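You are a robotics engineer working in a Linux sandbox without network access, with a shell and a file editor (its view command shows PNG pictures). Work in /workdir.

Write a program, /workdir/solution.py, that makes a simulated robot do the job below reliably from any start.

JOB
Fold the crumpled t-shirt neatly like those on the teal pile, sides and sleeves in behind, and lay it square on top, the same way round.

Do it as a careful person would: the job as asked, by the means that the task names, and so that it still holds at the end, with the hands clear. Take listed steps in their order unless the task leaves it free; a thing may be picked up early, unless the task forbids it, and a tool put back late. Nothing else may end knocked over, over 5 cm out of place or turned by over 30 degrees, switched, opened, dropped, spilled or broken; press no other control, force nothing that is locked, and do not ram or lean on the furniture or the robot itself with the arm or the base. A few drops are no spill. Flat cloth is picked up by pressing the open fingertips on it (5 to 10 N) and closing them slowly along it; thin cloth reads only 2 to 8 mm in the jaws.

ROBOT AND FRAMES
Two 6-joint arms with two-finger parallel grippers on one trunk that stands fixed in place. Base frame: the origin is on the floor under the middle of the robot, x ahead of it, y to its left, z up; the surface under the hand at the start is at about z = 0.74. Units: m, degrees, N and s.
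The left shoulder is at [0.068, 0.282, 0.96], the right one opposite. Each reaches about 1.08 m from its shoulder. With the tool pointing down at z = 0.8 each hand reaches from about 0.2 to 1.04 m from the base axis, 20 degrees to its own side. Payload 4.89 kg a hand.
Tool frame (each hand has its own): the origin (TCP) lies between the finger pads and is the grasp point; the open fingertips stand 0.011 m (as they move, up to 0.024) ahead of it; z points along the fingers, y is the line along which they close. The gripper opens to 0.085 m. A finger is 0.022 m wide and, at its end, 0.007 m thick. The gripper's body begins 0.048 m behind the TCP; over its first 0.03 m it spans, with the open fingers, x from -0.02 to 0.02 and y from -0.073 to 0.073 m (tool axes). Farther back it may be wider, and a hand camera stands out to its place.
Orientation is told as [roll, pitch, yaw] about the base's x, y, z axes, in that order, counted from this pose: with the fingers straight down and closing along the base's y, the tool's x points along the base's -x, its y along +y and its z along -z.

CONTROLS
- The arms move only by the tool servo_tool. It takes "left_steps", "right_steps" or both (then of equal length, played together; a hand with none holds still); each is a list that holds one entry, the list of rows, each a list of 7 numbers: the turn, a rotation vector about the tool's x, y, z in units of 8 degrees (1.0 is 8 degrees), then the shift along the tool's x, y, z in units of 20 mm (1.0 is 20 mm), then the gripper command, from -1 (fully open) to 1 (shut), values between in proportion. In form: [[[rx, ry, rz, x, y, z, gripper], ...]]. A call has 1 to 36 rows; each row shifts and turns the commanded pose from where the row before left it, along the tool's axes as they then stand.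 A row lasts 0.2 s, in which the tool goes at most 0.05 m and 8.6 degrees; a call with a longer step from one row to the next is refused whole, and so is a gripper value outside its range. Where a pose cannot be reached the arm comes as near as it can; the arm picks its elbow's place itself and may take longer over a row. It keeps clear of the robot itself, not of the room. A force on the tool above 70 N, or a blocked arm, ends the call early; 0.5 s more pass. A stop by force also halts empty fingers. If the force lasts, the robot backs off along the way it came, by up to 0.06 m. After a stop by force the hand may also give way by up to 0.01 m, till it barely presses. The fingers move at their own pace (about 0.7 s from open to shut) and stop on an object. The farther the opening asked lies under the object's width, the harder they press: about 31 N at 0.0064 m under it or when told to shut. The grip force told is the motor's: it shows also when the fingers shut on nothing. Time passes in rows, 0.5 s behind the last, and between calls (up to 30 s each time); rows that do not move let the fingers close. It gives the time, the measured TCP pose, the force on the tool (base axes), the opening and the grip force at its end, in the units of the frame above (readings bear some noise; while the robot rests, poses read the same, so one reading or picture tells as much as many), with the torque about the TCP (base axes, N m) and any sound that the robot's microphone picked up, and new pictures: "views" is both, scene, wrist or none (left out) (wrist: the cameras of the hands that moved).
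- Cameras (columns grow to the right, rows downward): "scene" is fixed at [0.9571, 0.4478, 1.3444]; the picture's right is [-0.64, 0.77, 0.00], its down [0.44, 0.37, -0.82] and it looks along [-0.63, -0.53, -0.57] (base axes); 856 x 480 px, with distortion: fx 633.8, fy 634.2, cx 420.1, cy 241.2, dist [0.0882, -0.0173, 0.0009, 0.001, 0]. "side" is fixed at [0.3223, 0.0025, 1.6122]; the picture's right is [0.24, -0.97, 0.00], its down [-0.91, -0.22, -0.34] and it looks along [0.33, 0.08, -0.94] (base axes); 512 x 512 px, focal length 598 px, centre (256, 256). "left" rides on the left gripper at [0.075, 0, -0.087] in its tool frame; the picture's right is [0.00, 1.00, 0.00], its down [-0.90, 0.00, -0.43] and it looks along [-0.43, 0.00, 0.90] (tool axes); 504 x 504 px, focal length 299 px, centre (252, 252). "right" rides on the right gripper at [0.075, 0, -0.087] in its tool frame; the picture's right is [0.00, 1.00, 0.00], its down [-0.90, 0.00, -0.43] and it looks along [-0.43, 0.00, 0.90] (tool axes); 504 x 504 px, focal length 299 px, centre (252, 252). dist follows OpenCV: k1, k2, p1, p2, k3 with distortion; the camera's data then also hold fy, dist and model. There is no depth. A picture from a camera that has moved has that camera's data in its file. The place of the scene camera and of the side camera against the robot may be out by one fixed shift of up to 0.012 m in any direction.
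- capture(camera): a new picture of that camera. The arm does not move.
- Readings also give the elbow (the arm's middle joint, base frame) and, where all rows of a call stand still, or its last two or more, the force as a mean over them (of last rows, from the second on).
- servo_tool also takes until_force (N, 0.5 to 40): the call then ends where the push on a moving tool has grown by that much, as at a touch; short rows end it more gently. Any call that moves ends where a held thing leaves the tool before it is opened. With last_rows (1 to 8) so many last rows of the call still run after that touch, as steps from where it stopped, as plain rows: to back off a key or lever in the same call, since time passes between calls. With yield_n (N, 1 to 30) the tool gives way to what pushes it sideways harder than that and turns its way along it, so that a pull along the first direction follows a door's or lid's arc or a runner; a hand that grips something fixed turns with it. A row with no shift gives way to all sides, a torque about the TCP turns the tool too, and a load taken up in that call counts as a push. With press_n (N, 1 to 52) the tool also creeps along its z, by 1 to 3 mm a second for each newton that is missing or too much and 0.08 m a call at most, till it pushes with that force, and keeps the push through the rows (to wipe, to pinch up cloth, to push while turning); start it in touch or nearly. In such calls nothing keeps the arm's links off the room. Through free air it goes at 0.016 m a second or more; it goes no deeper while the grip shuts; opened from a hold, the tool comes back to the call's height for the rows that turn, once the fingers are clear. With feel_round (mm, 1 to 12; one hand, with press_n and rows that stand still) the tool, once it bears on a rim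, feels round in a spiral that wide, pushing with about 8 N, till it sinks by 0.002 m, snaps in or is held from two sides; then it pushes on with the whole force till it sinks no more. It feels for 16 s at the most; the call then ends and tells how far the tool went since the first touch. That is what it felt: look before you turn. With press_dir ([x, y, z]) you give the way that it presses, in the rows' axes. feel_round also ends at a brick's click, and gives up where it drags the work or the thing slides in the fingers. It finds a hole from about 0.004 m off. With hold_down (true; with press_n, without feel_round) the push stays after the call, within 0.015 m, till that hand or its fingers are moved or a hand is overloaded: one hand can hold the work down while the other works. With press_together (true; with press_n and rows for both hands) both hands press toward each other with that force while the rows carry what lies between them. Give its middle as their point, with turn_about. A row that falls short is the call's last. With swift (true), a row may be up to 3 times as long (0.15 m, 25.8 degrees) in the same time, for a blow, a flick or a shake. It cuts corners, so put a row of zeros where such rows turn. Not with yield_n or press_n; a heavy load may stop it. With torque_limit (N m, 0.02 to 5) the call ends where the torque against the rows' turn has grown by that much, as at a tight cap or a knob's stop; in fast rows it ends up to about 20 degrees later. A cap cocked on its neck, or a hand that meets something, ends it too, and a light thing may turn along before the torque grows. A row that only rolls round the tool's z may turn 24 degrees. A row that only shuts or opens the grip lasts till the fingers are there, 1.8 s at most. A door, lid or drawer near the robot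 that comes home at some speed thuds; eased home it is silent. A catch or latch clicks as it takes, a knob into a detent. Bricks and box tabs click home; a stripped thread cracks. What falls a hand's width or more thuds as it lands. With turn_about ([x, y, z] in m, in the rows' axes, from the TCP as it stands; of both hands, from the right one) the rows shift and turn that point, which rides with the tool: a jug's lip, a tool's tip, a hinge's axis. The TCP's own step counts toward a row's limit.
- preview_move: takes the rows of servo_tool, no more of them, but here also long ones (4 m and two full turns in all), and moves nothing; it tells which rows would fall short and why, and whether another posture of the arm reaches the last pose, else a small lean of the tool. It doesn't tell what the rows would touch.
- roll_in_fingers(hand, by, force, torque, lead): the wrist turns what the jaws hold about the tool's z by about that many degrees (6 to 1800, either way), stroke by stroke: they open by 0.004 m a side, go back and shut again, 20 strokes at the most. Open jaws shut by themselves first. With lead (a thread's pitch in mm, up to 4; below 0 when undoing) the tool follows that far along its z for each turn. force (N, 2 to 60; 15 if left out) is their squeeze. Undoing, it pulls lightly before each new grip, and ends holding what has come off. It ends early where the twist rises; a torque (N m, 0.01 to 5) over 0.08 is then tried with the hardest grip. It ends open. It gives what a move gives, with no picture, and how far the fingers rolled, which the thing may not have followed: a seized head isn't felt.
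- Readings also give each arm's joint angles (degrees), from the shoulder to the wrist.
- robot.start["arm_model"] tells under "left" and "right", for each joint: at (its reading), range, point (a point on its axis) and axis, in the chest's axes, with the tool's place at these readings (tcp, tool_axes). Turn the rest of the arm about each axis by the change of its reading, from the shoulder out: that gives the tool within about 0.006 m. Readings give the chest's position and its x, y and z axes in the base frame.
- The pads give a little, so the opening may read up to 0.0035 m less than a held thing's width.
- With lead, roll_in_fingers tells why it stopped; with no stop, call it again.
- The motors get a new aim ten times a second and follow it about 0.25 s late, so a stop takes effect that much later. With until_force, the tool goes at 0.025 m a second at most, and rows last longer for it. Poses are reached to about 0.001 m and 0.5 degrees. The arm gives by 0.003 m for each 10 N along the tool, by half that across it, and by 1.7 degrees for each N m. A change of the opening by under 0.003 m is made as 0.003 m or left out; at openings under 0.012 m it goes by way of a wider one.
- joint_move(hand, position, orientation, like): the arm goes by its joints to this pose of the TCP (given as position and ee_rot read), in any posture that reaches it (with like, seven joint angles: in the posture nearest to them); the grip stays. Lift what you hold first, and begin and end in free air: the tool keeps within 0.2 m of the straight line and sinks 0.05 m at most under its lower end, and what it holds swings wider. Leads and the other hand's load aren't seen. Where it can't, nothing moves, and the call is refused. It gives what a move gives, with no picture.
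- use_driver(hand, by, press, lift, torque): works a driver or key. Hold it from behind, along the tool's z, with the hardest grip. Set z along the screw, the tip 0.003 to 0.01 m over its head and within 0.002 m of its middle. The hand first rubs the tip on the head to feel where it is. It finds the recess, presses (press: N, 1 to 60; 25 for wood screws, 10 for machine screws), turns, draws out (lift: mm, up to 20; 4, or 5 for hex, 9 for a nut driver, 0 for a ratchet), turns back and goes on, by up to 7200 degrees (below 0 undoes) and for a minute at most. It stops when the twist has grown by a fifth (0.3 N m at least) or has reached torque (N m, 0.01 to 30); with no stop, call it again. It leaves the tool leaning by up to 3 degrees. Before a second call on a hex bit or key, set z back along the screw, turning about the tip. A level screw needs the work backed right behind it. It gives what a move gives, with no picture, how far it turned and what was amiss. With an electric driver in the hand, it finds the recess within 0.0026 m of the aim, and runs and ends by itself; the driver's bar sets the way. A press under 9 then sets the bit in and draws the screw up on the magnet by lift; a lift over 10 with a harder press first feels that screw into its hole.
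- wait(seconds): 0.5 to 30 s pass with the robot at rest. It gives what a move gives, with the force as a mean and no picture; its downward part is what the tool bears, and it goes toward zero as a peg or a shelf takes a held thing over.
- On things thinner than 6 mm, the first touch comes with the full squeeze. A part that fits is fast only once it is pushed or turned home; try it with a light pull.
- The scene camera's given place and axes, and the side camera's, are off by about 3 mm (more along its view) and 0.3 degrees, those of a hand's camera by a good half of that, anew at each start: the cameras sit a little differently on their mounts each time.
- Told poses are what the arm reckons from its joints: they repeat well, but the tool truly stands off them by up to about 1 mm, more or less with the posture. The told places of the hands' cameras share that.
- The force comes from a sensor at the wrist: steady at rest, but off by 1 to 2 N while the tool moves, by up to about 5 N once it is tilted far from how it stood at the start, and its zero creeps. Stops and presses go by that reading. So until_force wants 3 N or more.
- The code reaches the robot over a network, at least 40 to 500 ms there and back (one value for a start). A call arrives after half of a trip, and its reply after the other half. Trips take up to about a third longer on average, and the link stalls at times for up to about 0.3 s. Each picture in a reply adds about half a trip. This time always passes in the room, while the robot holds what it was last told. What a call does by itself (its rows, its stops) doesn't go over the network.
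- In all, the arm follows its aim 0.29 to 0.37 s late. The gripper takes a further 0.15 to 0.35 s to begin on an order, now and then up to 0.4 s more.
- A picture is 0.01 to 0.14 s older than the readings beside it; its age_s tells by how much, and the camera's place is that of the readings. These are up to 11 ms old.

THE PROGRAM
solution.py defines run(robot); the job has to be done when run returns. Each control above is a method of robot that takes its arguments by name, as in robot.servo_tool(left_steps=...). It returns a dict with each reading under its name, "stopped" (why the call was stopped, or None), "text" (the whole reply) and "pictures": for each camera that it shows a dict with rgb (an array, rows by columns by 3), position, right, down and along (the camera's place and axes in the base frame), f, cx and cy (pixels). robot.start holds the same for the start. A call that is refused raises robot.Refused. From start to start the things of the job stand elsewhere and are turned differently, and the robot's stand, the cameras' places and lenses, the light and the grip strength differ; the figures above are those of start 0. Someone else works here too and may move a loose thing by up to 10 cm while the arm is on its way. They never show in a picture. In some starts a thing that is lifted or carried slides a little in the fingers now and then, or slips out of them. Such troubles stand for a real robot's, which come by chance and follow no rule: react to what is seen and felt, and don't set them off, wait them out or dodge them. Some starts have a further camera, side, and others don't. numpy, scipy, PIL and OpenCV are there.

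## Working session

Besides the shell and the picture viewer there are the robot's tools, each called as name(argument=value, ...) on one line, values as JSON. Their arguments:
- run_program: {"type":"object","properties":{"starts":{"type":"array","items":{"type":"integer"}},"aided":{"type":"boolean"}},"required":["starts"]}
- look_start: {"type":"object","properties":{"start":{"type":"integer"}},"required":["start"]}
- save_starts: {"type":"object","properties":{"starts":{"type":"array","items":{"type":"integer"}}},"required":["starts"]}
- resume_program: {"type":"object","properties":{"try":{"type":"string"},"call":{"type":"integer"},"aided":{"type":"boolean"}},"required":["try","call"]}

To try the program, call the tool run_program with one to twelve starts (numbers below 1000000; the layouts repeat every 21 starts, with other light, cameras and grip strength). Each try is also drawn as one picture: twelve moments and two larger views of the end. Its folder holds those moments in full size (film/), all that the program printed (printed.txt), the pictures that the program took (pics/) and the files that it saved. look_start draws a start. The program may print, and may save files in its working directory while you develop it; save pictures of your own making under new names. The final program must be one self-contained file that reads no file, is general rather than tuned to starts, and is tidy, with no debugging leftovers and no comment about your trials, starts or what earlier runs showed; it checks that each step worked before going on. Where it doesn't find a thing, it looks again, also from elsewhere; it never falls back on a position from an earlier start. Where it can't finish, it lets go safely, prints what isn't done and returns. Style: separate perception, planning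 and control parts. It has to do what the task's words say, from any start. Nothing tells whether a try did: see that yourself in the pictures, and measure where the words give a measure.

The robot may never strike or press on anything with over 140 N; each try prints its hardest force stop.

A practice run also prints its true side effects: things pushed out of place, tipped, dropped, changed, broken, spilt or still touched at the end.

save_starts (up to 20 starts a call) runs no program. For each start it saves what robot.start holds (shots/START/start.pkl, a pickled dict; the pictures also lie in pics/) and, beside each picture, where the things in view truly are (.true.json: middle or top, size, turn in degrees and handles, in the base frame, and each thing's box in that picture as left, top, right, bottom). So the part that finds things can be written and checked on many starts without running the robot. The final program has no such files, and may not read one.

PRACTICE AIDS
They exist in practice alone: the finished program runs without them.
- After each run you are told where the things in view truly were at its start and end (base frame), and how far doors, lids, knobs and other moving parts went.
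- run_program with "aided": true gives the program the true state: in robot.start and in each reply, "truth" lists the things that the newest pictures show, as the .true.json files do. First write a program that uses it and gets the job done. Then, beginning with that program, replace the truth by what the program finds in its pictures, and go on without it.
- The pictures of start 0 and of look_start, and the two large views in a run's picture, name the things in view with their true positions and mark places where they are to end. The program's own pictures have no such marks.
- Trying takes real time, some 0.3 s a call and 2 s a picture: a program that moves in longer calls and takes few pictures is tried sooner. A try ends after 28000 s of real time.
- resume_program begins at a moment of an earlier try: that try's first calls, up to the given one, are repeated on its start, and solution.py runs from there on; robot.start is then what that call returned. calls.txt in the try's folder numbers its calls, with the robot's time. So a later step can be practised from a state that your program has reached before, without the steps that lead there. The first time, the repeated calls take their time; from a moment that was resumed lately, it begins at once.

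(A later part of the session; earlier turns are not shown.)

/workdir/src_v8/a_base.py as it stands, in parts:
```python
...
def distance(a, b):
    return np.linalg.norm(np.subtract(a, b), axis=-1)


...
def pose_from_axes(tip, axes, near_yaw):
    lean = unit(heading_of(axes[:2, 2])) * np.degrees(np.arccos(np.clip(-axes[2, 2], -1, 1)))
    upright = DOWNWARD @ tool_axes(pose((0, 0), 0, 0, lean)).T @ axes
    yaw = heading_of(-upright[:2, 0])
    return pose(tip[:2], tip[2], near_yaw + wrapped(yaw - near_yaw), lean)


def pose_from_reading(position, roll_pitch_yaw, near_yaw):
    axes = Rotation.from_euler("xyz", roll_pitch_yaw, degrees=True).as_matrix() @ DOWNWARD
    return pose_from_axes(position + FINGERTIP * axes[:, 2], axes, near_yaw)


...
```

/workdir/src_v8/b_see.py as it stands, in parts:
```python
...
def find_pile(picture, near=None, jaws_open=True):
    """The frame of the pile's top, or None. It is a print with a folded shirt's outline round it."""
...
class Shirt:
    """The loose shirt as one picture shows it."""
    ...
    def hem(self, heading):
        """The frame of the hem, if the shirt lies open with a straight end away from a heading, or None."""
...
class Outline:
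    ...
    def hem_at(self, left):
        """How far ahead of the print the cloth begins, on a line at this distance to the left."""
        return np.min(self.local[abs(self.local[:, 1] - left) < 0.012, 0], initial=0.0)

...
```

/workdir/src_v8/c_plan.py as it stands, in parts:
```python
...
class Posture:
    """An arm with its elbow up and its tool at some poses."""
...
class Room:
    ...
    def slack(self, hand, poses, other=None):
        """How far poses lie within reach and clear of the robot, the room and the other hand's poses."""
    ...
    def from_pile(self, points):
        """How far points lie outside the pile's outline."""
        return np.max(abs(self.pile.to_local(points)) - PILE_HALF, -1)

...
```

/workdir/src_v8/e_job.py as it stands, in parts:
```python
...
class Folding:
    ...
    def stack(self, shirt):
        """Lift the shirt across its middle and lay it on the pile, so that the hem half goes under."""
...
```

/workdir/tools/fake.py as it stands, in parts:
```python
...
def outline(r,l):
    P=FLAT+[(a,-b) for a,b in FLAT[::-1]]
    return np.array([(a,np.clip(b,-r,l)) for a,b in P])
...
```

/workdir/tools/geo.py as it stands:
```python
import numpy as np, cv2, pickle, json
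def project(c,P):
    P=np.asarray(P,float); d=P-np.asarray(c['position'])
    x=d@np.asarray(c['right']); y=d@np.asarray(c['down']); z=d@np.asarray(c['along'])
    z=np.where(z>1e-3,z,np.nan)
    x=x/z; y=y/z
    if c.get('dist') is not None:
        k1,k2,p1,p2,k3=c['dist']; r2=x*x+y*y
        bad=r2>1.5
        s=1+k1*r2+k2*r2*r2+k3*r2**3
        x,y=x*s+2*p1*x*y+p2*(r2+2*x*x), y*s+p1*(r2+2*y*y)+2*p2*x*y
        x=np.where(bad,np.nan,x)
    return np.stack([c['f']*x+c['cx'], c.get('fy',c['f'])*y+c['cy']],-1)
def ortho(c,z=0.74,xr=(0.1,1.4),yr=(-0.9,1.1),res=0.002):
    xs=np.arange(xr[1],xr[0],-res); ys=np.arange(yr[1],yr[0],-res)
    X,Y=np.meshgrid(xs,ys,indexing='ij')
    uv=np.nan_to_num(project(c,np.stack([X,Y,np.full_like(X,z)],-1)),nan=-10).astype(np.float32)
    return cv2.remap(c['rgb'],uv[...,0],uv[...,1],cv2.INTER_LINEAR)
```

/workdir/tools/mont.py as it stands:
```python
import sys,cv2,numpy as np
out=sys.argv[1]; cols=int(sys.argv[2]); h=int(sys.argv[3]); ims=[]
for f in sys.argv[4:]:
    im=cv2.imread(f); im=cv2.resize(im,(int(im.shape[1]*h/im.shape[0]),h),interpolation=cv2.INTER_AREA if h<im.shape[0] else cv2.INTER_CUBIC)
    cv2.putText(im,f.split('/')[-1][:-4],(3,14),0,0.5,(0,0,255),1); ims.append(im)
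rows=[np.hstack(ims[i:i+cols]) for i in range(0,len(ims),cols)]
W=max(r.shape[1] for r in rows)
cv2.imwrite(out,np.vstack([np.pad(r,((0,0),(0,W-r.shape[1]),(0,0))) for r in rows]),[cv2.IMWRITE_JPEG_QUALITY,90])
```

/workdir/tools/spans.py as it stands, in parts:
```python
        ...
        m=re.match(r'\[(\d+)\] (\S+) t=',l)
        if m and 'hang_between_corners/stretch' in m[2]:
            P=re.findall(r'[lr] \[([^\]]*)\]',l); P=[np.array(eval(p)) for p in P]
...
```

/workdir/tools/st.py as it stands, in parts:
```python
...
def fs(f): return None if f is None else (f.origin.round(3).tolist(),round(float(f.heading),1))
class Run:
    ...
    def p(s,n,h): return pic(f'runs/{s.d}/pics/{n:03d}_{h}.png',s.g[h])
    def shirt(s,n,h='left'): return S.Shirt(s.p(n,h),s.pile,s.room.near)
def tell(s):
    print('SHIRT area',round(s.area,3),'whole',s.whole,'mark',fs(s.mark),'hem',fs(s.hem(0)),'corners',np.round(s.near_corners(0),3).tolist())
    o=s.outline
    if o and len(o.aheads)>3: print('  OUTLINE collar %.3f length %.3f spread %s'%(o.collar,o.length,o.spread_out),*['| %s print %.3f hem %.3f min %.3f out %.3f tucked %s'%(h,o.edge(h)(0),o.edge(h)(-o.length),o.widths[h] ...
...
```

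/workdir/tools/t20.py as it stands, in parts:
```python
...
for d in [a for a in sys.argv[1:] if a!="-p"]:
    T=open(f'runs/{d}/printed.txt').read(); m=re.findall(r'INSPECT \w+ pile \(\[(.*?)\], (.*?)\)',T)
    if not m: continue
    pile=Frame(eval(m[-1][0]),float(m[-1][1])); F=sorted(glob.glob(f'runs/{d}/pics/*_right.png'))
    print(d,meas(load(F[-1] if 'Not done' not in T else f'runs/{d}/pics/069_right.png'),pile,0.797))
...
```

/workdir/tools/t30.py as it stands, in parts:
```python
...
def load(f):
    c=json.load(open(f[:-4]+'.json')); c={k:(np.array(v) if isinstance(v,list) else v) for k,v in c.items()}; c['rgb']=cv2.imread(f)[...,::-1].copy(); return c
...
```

View /workdir/view/a.jpg

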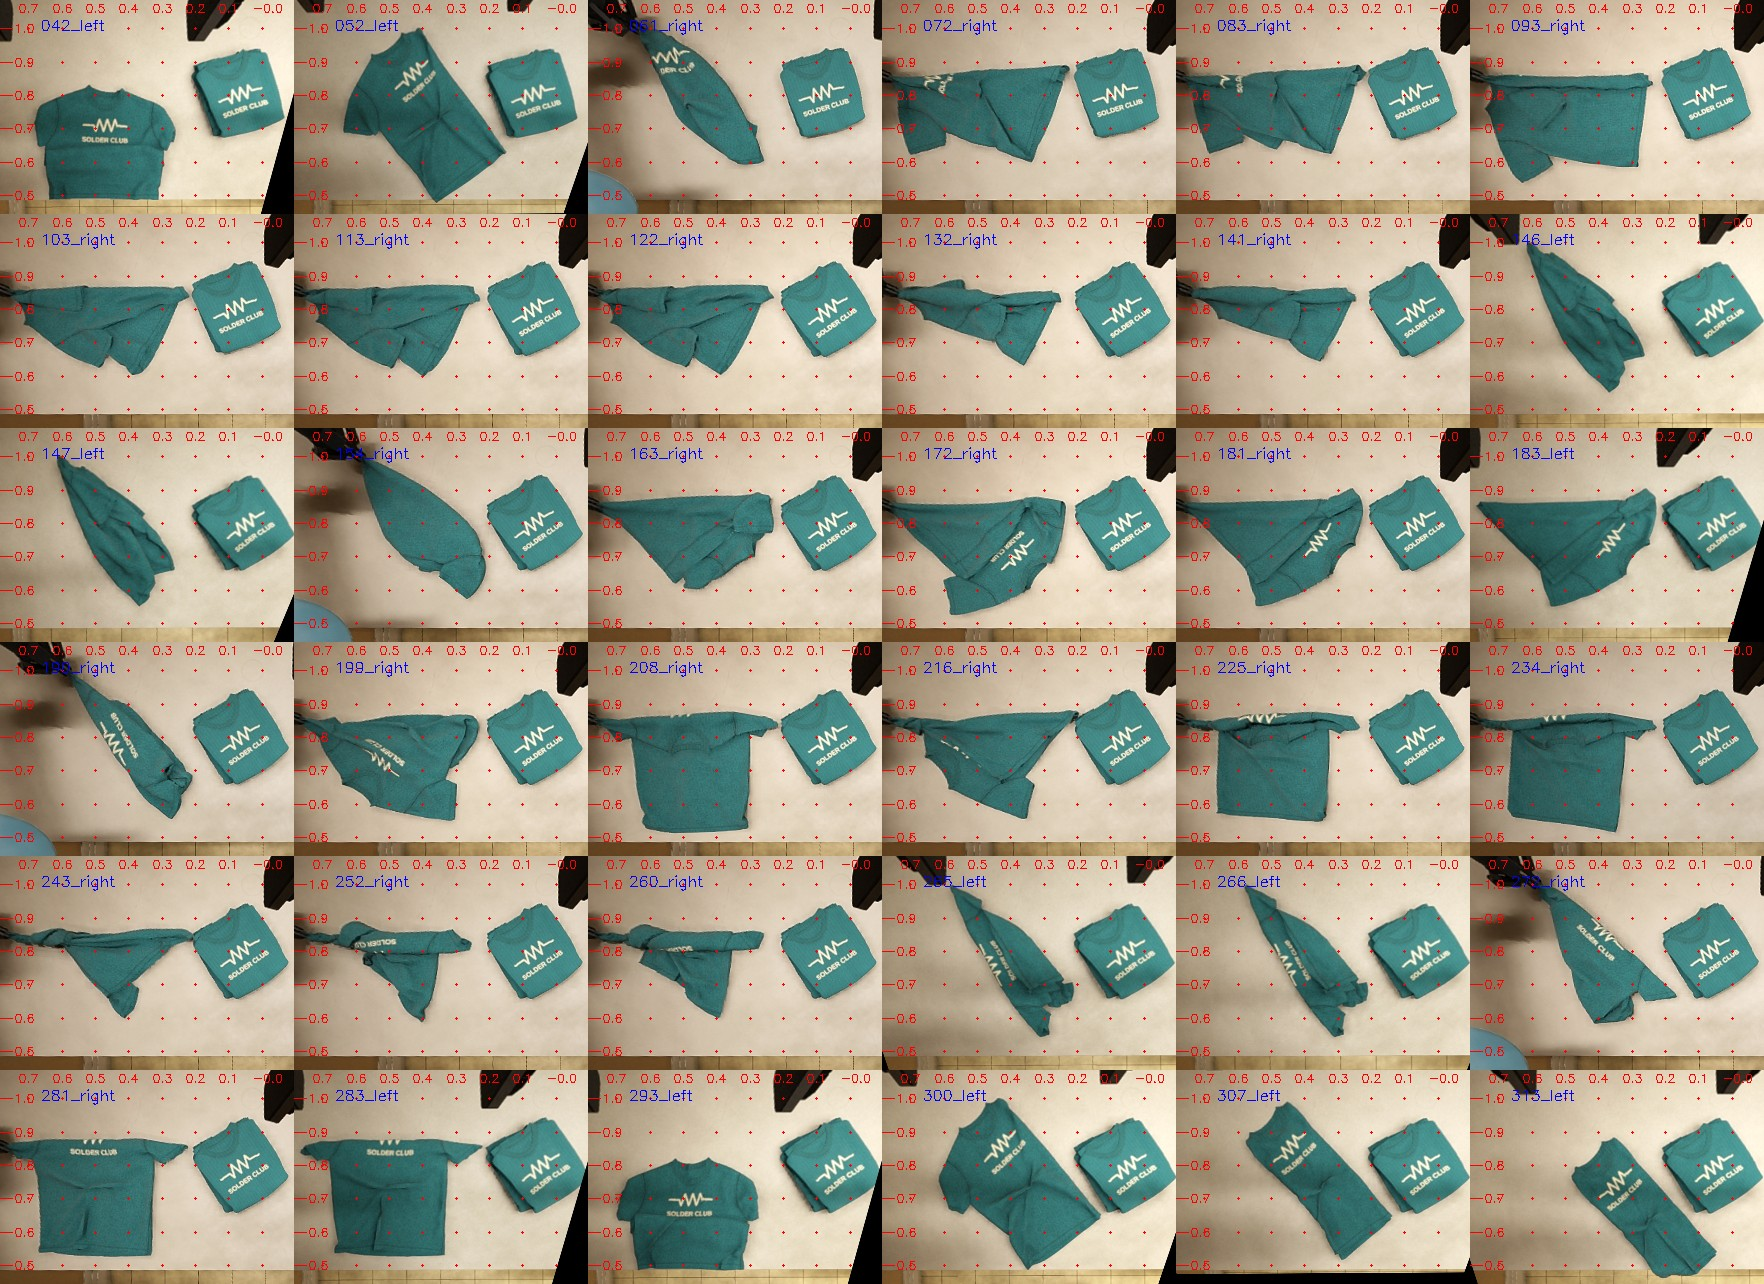

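```bash
cd /workdir; cat > tools/ends2.py <<'E'
# ends2.py run start:x:y:turned ...   (true end pose of the pile's top shirt)
import sys,glob,re; sys.path.insert(0,'tools')
from geo import *
ims=[]
for a in sys.argv[2:]:
    s,x,y,t=a.split(':'); d=f'{sys.argv[1]}_start{s}'; p=np.array([float(x),float(y)]); h=float(t)+90
    f=sorted(glob.glob(f'runs/{d}/pics/*_right.png'))[-1]
    c=json.load(open(f[:-4]+'.json')); c['rgb']=cv2.imread(f); H=0.23; res=0.0008
    o=ortho(c,0.8,(p[0]-H,p[0]+H),(p[1]-H,p[1]+H),res); n=o.shape[0]
    o=cv2.warpAffine(o,cv2.getRotationMatrix2D((n/2,n/2),-h,1),(n,n)); k=int(0.165/res); o=o[n//2-k:n//2+k,n//2-k:n//2+k].copy()
    g=np.clip(o*(100/np.median(o[k-60:k+60,k-60:k+60,1])),0,255).astype(np.uint8)
    for a,b,col in((.119,.105,(0,0,255)),(.144,.13,(0,255,255))):
        cv2.rectangle(g,(int(k-b/res),int(k-a/res)),(int(k+b/res),int(k+a/res)),col,1)
    cv2.putText(g,d,(3,14),0,0.5,(255,0,0),1); ims.append(g)
cols=4
while len(ims)%cols: ims.append(ims[0]*0)
cv2.imwrite('view/a.jpg',np.vstack([np.hstack(ims[i:i+cols]) for i in range(0,len(ims),cols)]))
E
python3 tools/ends2.py 038 42:.587:-.219:-82 44:.505:-.364:-70 48:.791:.066:-55 52:.688:-.086:-84 54:.807:-.065:-65 58:.677:-.075:-95 59:.697:.049:-93 67:.816:.042:-63 74:.517:-.323:-74 77:.778:-.124:-106
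```

```text
(no output)
```

View /workdir/view/a.jpg

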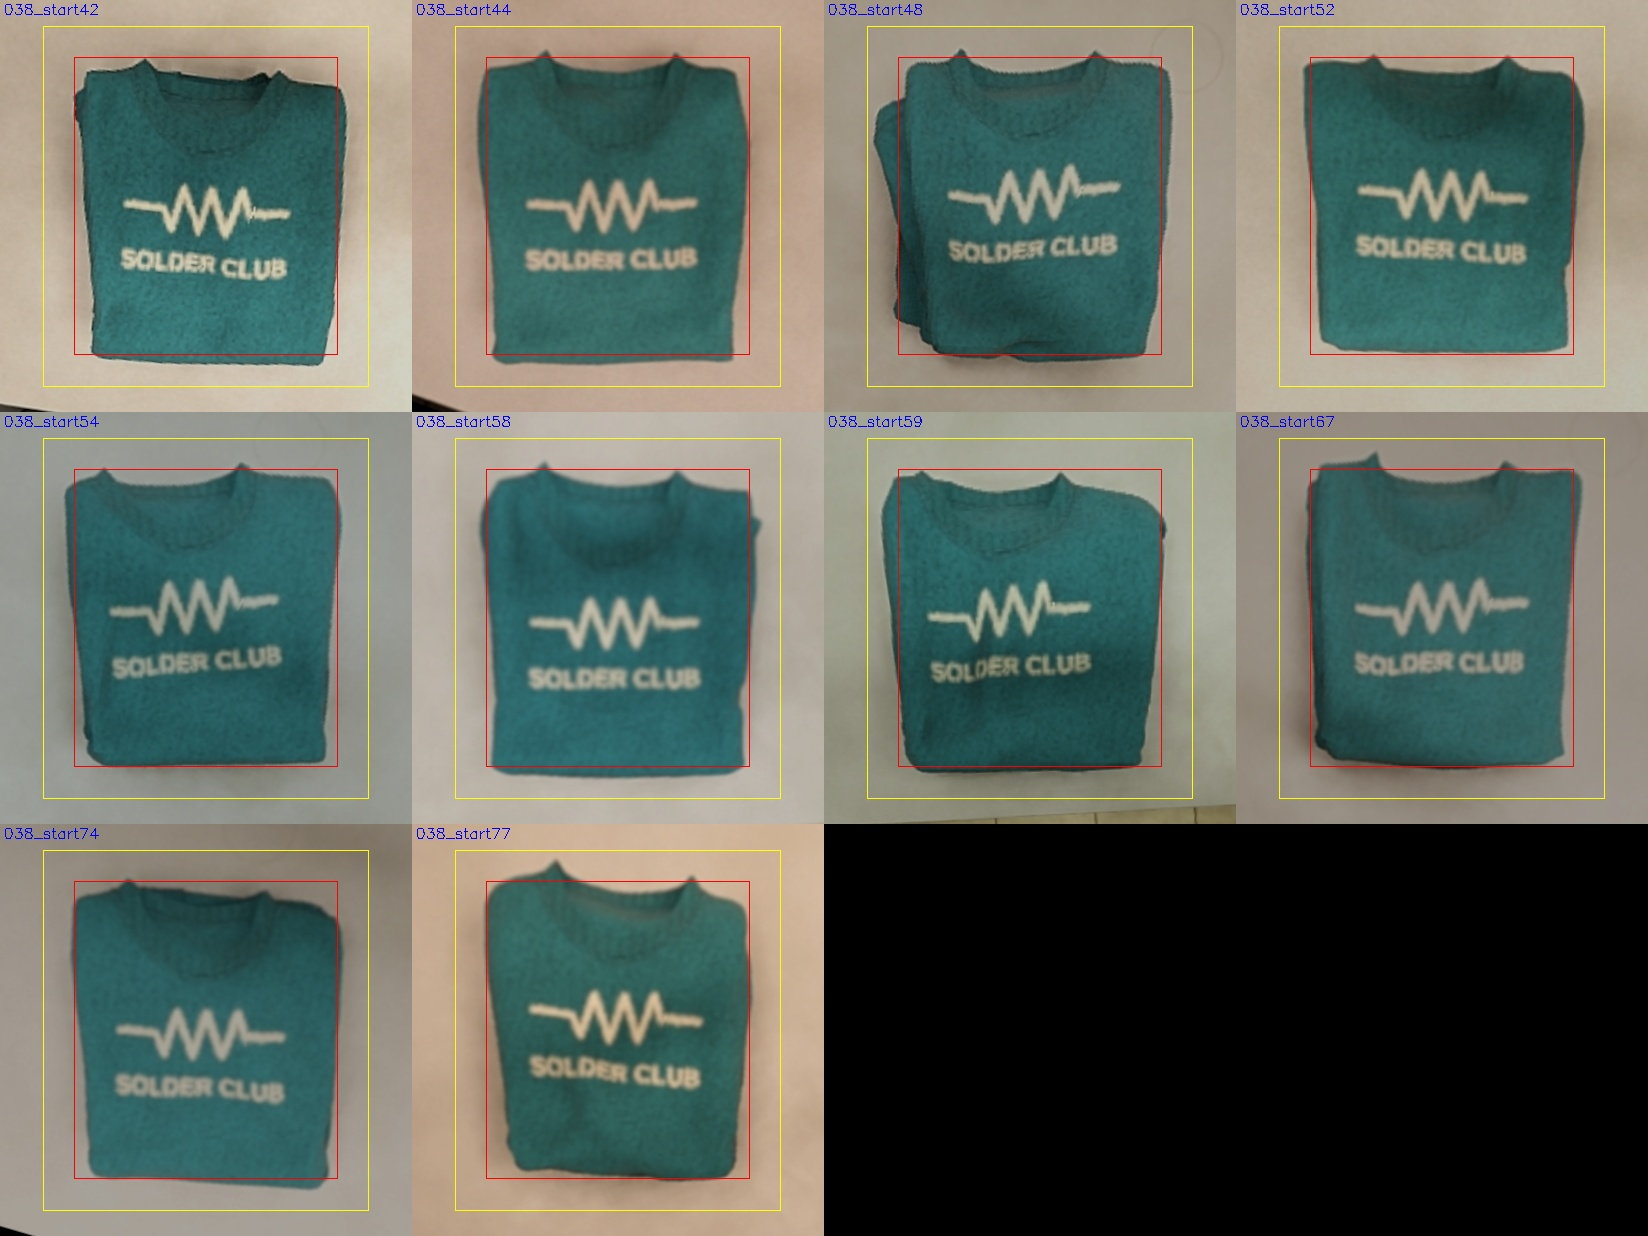

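```bash
cd /workdir; cat > tools/t41.py <<'E'
import sys; sys.path.insert(0,'tools')
from st import *
R=Run('038_start48')
for n in (52,300):
    s=R.shirt(n); tell(s); print([round(s.outline.hem_at(l),3) for l in (-0.07,-0.05,0,0.07,0.12)])
for a,b in ((72,73),(103,104),(113,114),(225,226),(83,84)):
    R.room.pile=S.find_pile(R.p(a,'right'),R.pile); c=R.p(b,'right')
    right,down,along=(np.array(c[k]) for k in ('right','down','along'))
    t=np.radians(25.5); z=np.cos(t)*along-np.sin(t)*down; y=right; x=np.cross(y,z); A=np.stack([x,y,z],1)
    tip=np.array(c['position'])-A@np.array(S.CAMERA); P=S.pose_from_axes(tip-(0,0,0.1),A,0)
    arm=S.Posture('right',P)
    print(a,P.round(3),'slack',R.room.slack('right',P).round(3),'tip from pile',R.room.from_pile(P[:2]).round(3),'cam',arm.camera.round(3),R.room.from_pile(arm.camera[:2]).round(3),'palm',arm.palm.round(3),R.room.from_pile(arm.palm[:2]).round(3),'link',[(l[2].round(3),R.room.from_pile(l[:2]).round(3)) for l in arm.linkage])
E
python3 tools/t41.py; python3 tools/mont.py view/a.jpg 4 400 runs/038_start48/pics/{073,104,114,226}_right.png
```

```text
SHIRT area 0.126 whole True mark ([0.864, 0.432], 41.0) hem None corners [[0.6, 0.19], [0.694, 0.634]]
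  OUTLINE collar 0.119 length 0.353 spread False | left print 0.235 hem 0.159 min 0.187 out 0.035 tucked False | right print 0.086 hem 0.056 min 0.061 out 0.007 tucked True
[np.float64(-0.303), np.float64(-0.357), np.float64(-0.358), np.float64(-0.353), np.float64(-0.348)]
SHIRT area 0.124 whole True mark ([0.86, 0.43], 43.5) hem None corners [[0.622, 0.162], [0.67, 0.58]]
  OUTLINE collar 0.119 length 0.348 spread True | left print 0.221 hem 0.166 min 0.171 out 0.028 tucked False | right print 0.089 hem 0.068 min 0.068 out 0.003 tucked True
[np.float64(-0.324), np.float64(-0.357), np.float64(-0.355), np.float64(-0.348), np.float64(-0.344)]
72 [   0.868    0.252    0.75  -120.838   21.919   30.878] slack 0.003 tip from pile 0.038 cam [0.875 0.275 0.882] 0.058 palm [0.832 0.202 0.829] 0.001 link [(np.float64(0.807), np.float64(0.042)), (np.float64(0.811), np.float64(-0.012))]
103 [  0.843   0.243   0.751 -95.864   8.549  41.82 ] slack -0.002 tip from pile 0.028 cam [0.836 0.257 0.885] 0.044 palm [0.83  0.177 0.824] -0.027 link [(np.float64(0.803), np.float64(0.009)), (np.float64(0.809), np.float64(-0.004))]
113 [   0.837    0.251    0.75  -105.884   10.4     36.556] slack 0.002 tip from pile 0.035 cam [0.843 0.273 0.882] 0.051 palm [0.82  0.191 0.828] -0.009 link [(np.float64(0.809), np.float64(0.032)), (np.float64(0.809), np.float64(0.006))]
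225 [   0.838    0.26     0.75  -115.698   16.476   34.267] slack 0.003 tip from pile 0.03 cam [0.848 0.281 0.883] 0.05 palm [0.811 0.205 0.829] -0.0 link [(np.float64(0.81), np.float64(0.044)), (np.float64(0.81), np.float64(0.01))]
83 [ 0.648  0.334  0.747 24.318 14.636  6.569] slack 0.031 tip from pile 0.191 cam [0.537 0.284 0.806] 0.19 palm [0.622 0.323 0.843] 0.191 link [(np.float64(0.819), np.float64(0.149)), (np.float64(0.819), np.float64(0.233))]
```

View /workdir/view/a.jpg

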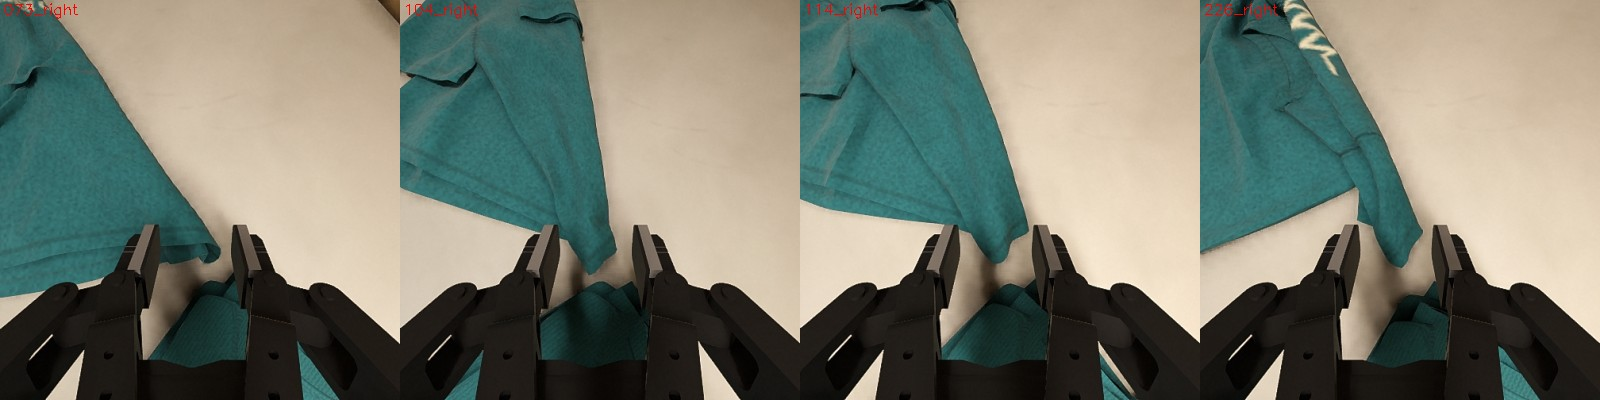

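```bash
cd /workdir; grep -c "hang_between_corners/stretch" runs/03[1-3]*/printed.txt | grep -v ':1$'; grep "shake_out" runs/033_start46/printed.txt | sed -n 14,32p | cut -c1-190
cat > tools/t42.py <<'E'
import sys,re; sys.path.insert(0,'tools')
from st import *
for d in sys.argv[1:]:
    R=Run(d); L=[l for l in open(f'runs/{d}/printed.txt') if l.startswith('[')]
    G=[f for f in sorted(glob.glob(f'runs/{d}/pics/*_right.png')) if json.load(open(f[:-4]+'.json'))['position'][2]>1.33]
    span=None; print(d)
    def tips(l): 
        m=re.findall(r'[lr] (\[.*?\]) (\[.*?\])',l); return [S.pose_from_reading(np.array(eval(a)),eval(b),0) for a,b in m]
    k=0; gl=[l for l in L if '/glance ' in l]
    G=[f for f in G if not glob.glob(f.replace('right','left'))]
    if len(G)!=len(gl): print('mismatch',len(G),len(gl)); continue
    for l in L:
        if 'hang_between_corners/stretch' in l: a,b=tips(l); span=np.linalg.norm(a[:3]-b[:3])-0.012
        if '/trail ' in l: span=None
        if 'shake_out/release' in l: rel=tips(l)[1]
        if '/glance ' in l:
            n=int(G[k].split('/')[-1][:3]); k+=1
            if span is None: print('  --'); continue
            s=S.Shirt(R.p(n,'right'),R.pile); a=tips(l)[0]; D=S.distance(s.points,a[:2])
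            print('  pic',n,'span %.3f beyond %.3f from release %.3f'%(span,D.max()-span,S.distance(s.points[D.argmax()],rel[:2])),'HEM' if s.hem(0) else '')
E
python3 tools/t42.py $(grep -c "hang_between_corners/stretch" runs/03[13]*/printed.txt | grep -v ':[01]$' | cut -d/ -f2)
```

```text
runs/031_start22/printed.txt:19
runs/031_start40/printed.txt:4
runs/032_start22/printed.txt:0
runs/033_start46/printed.txt:6
runs/033_start53/printed.txt:0
runs/033_start56/printed.txt:4
[15] work/shake_out/release t=63.6 real=723 l [0.882, 0.704, 0.795] [0, 0, 90] F1 g3.2 | r [0.872, 0.189, 0.885] [-25, -17, 94] F1 g35.5 
[16] work/shake_out/glance t=67.3 real=755 l [0.882, 0.704, 0.795] [0, 0, 90] F0 g3.2 | r [0.65, 0.041, 1.302] [22, 0, 0] F1 g85.1 
[17] work/shake_out/release t=70.3 real=770 l [0.882, 0.703, 0.865] [0, 0, 90] F0 g35.2 | r [0.65, 0.041, 1.302] [22, 0, 0] F1 g85.1 
STEP shake_out 
[28] work/shake_out/grasp_corner/grasp t=113.8 real=1061 l [0.758, 0.263, 0.868] [0, 0, -60] F0 g40.1 | r [0.479, -0.36, 1.126] [0, 0, 0] F1 g40.1 
[29] work/shake_out/grasp_corner/grasp/pinch t=115.7 real=1067 l [0.759, 0.265, 0.768] [0, 0, -60] F1 g40.1 | r [0.479, -0.359, 1.126] [0, 0, 0] F1 g40.1 
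[30] work/shake_out/grasp_corner/grasp/pinch/press t=118.7 real=1098 l [0.759, 0.265, 0.767] [0, 0, -60] F7 g4.7 | r [0.479, -0.359, 1.126] [0, 0, 0] F1 g40.1 
[31] work/shake_out/trail t=129.1 real=1209 l [0.885, 0.453, 0.978] [0, 0, 40] F0 g4.7 | r [0.48, -0.36, 1.126] [0, 0, 0] F0 g40.1 
[32] work/shake_out/trail t=131.2 real=1232 l [1.012, 0.567, 0.794] [-9, -15, 41] F1 g4.7 | r [0.48, -0.36, 1.125] [0, 0, 0] F0 g40.1 
[33] work/shake_out/glance t=134.5 real=1262 l [1.011, 0.567, 0.793] [-9, -15, 41] F1 g4.7 | r [0.637, 0.045, 1.303] [16, -3, 0] F1 g85.1 
[34] work/shake_out/grasp_corner/grasp t=138.7 real=1301 l [1.011, 0.566, 0.793] [-9, -15, 41] F0 g4.7 | r [0.733, 0.208, 0.87] [0, -8, 100] F1 g40.1 
[35] work/shake_out/grasp_corner/grasp/pinch t=140.6 real=1320 l [1.011, 0.566, 0.793] [-9, -15, 41] F1 g4.7 | r [0.732, 0.208, 0.77] [0, -8, 100] F2 g40.1 
[36] work/shake_out/grasp_corner/grasp/pinch/press t=144.2 real=1359 l [1.011, 0.566, 0.794] [-9, -15, 41] F1 g4.7 | r [0.732, 0.208, 0.768] [-1, -8, 100] F6 g3.6 
[37] work/shake_out/hang_between_corners t=152.0 real=1452 l [0.544, 0.669, 1.245] [0, 0, 90] F0 g4.4 | r [0.54, 0.232, 1.241] [-10, -14, 92] F1 g3.2 
[38] work/shake_out/hang_between_corners/stretch t=155.7 real=1488 l [0.544, 0.668, 1.245] [0, 0, 90] F3 g4.4 | r [0.54, 0.169, 1.24] [-10, -14, 92] F2 g3.2 stopped in row 15 (right hand): t
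[39] work/shake_out/hang_between_corners t=161.4 real=1551 l [0.881, 0.694, 0.795] [0, 0, 90] F2 g4.4 | r [0.871, 0.202, 0.814] [-30, -21, 96] F2 g3.2 
[40] work/shake_out/release t=164.3 real=1582 l [0.881, 0.694, 0.795] [0, 0, 90] F0 g4.4 | r [0.871, 0.202, 0.884] [-30, -21, 96] F2 g35.2 
[41] work/shake_out/glance t=168.0 real=1615 l [0.881, 0.694, 0.795] [0, 0, 90] F1 g4.4 | r [0.65, 0.041, 1.303] [22, -1, 0] F1 g84.7 
[42] work/shake_out/grasp_corner/grasp t=172.4 real=1654 l [0.881, 0.694, 0.795] [0, 0, 90] F0 g4.4 | r [0.86, 0.208, 0.868] [0, 45, -103] F2 g40.1 
031_start22
  --
  pic 25 span 0.507 beyond 0.007 from release 0.088 
  pic 39 span 0.526 beyond 0.014 from release 0.017 
  pic 52 span 0.570 beyond -0.019 from release 0.031 
  pic 63 span 0.492 beyond 0.019 from release 0.323 HEM
  --
  pic 156 span 0.462 beyond 0.009 from release 0.089 
  pic 165 span 0.486 beyond 0.002 from release 0.014 
  pic 174 span 0.494 beyond 0.002 from release 0.029 
  pic 183 span 0.519 beyond -0.016 from release 0.026 
  --
  pic 205 span 0.478 beyond 0.009 from release 0.057 
  pic 214 span 0.490 beyond 0.008 from release 0.015 
  pic 222 span 0.495 beyond 0.005 from release 0.014 
  pic 231 span 0.496 beyond 0.003 from release 0.010 
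  --
  pic 252 span 0.490 beyond -0.005 from release 0.043 
  pic 261 span 0.524 beyond -0.025 from release 0.026 
  pic 270 span 0.510 beyond -0.008 from release 0.011 
  --
  pic 297 span 0.501 beyond 0.008 from release 0.060 
  pic 305 span 0.510 beyond 0.002 from release 0.014 
  pic 314 span 0.516 beyond -0.001 from release 0.011 
  pic 323 span 0.545 beyond -0.038 from release 0.046 
031_start40
  --
  pic 23 span 0.471 beyond 0.034 from release 0.127 
  pic 36 span 0.520 beyond -0.014 from release 0.039 
  pic 49 span 0.542 beyond -0.044 from release 0.078 
  pic 60 span 0.517 beyond -0.007 from release 0.318 HEM
033_start46
  --
  pic 23 span 0.505 beyond -0.418 from release 0.422 
  --
  pic 59 span 0.481 beyond -0.376 from release 0.430 
  pic 70 span 0.521 beyond -0.412 from release 0.475 
  --Traceback (most recent call last):
  File "/workdir/tools/t42.py", line 19, in <module>
    s=S.Shirt(R.p(n,'right'),R.pile); a=tips(l)[0]; D=S.distance(s.points,a[:2])
                                                                 ^^^^^^^^
AttributeError: 'Shirt' object has no attribute 'points'
```

```bash
cd /workdir; cat > tools/t43.py <<'E'
import sys,re; sys.path.insert(0,'tools')
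from st import *
R=Run('033_start46'); print(R.g,fs(R.pile),R.room.near,R.room.far,R.room.left)
for n in (12,23,59,70):
    try: s=S.Shirt(R.p(n,'right'),R.pile); print(n,s.area,s.found and (s.points.min(0),s.points.max(0)))
    except Exception as e: print(n,e)
E
python3 tools/t43.py; grep -n "glance\|ROOM" runs/033_start46/printed.txt | cut -c1-170 | head; python3 tools/mont.py view/a.jpg 4 400 runs/033_start46/pics/{001,023,059,070}_right.png
```

```text
{'left': array([1.00218182, 1.        , 1.01392405]), 'right': array([1.22736842, 1.        , 1.19032258])} ([0.814, 0.046], 26.5) 0.5320000000000004 1.2900000000000011 0.9300000000000015
12 0.004228 (array([0.69, 0.28]), array([0.764, 0.352]))
23 0.0024679999999999997 (array([0.84799999, 0.61799997]), array([0.898     , 0.69599998]))
59 0.0036079999999999997 (array([0.79400003, 0.61799997]), array([0.88      , 0.70200002]))
70 0.003336 (array([0.78200001, 0.64600003]), array([0.88200003, 0.71399999]))
3:ROOM 0.532 1.288 0.930
11:[8] work/shake_out/glance t=30.1 real=260 l [1.013, 0.566, 0.794] [-10, -15, 41] F1 g3.2 | r [0.638, 0.043, 1.306] [16, -4, 0] F1 g85.1 
19:[16] work/shake_out/glance t=67.3 real=755 l [0.882, 0.704, 0.795] [0, 0, 90] F0 g3.2 | r [0.65, 0.041, 1.302] [22, 0, 0] F1 g85.1 
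22:ROOM 0.532 1.288 0.930
41:[33] work/shake_out/glance t=134.5 real=1262 l [1.011, 0.567, 0.793] [-9, -15, 41] F1 g4.7 | r [0.637, 0.045, 1.303] [16, -3, 0] F1 g85.1 
49:[41] work/shake_out/glance t=168.0 real=1615 l [0.881, 0.694, 0.795] [0, 0, 90] F1 g4.4 | r [0.65, 0.041, 1.303] [22, -1, 0] F1 g84.7 
57:[49] work/shake_out/glance t=209.4 real=1926 l [0.882, 0.704, 0.796] [0, 0, 90] F1 g4.4 | r [0.653, 0.04, 1.304] [22, 0, 0] F1 g85.1 
74:ROOM 0.532 1.288 0.930
82:[70] work/shake_out/glance t=291.8 real=2272 l [1.016, 0.549, 0.796] [10, 15, -139] F1 g4.0 | r [0.619, 0.044, 1.303] [15, -5, -1] F1 g85.1 
90:[78] work/shake_out/glance t=329.4 real=2508 l [0.882, 0.708, 0.795] [0, 0, -90] F1 g4.0 | r [0.651, 0.039, 1.303] [22, -1, 0] F1 g85.1 
```

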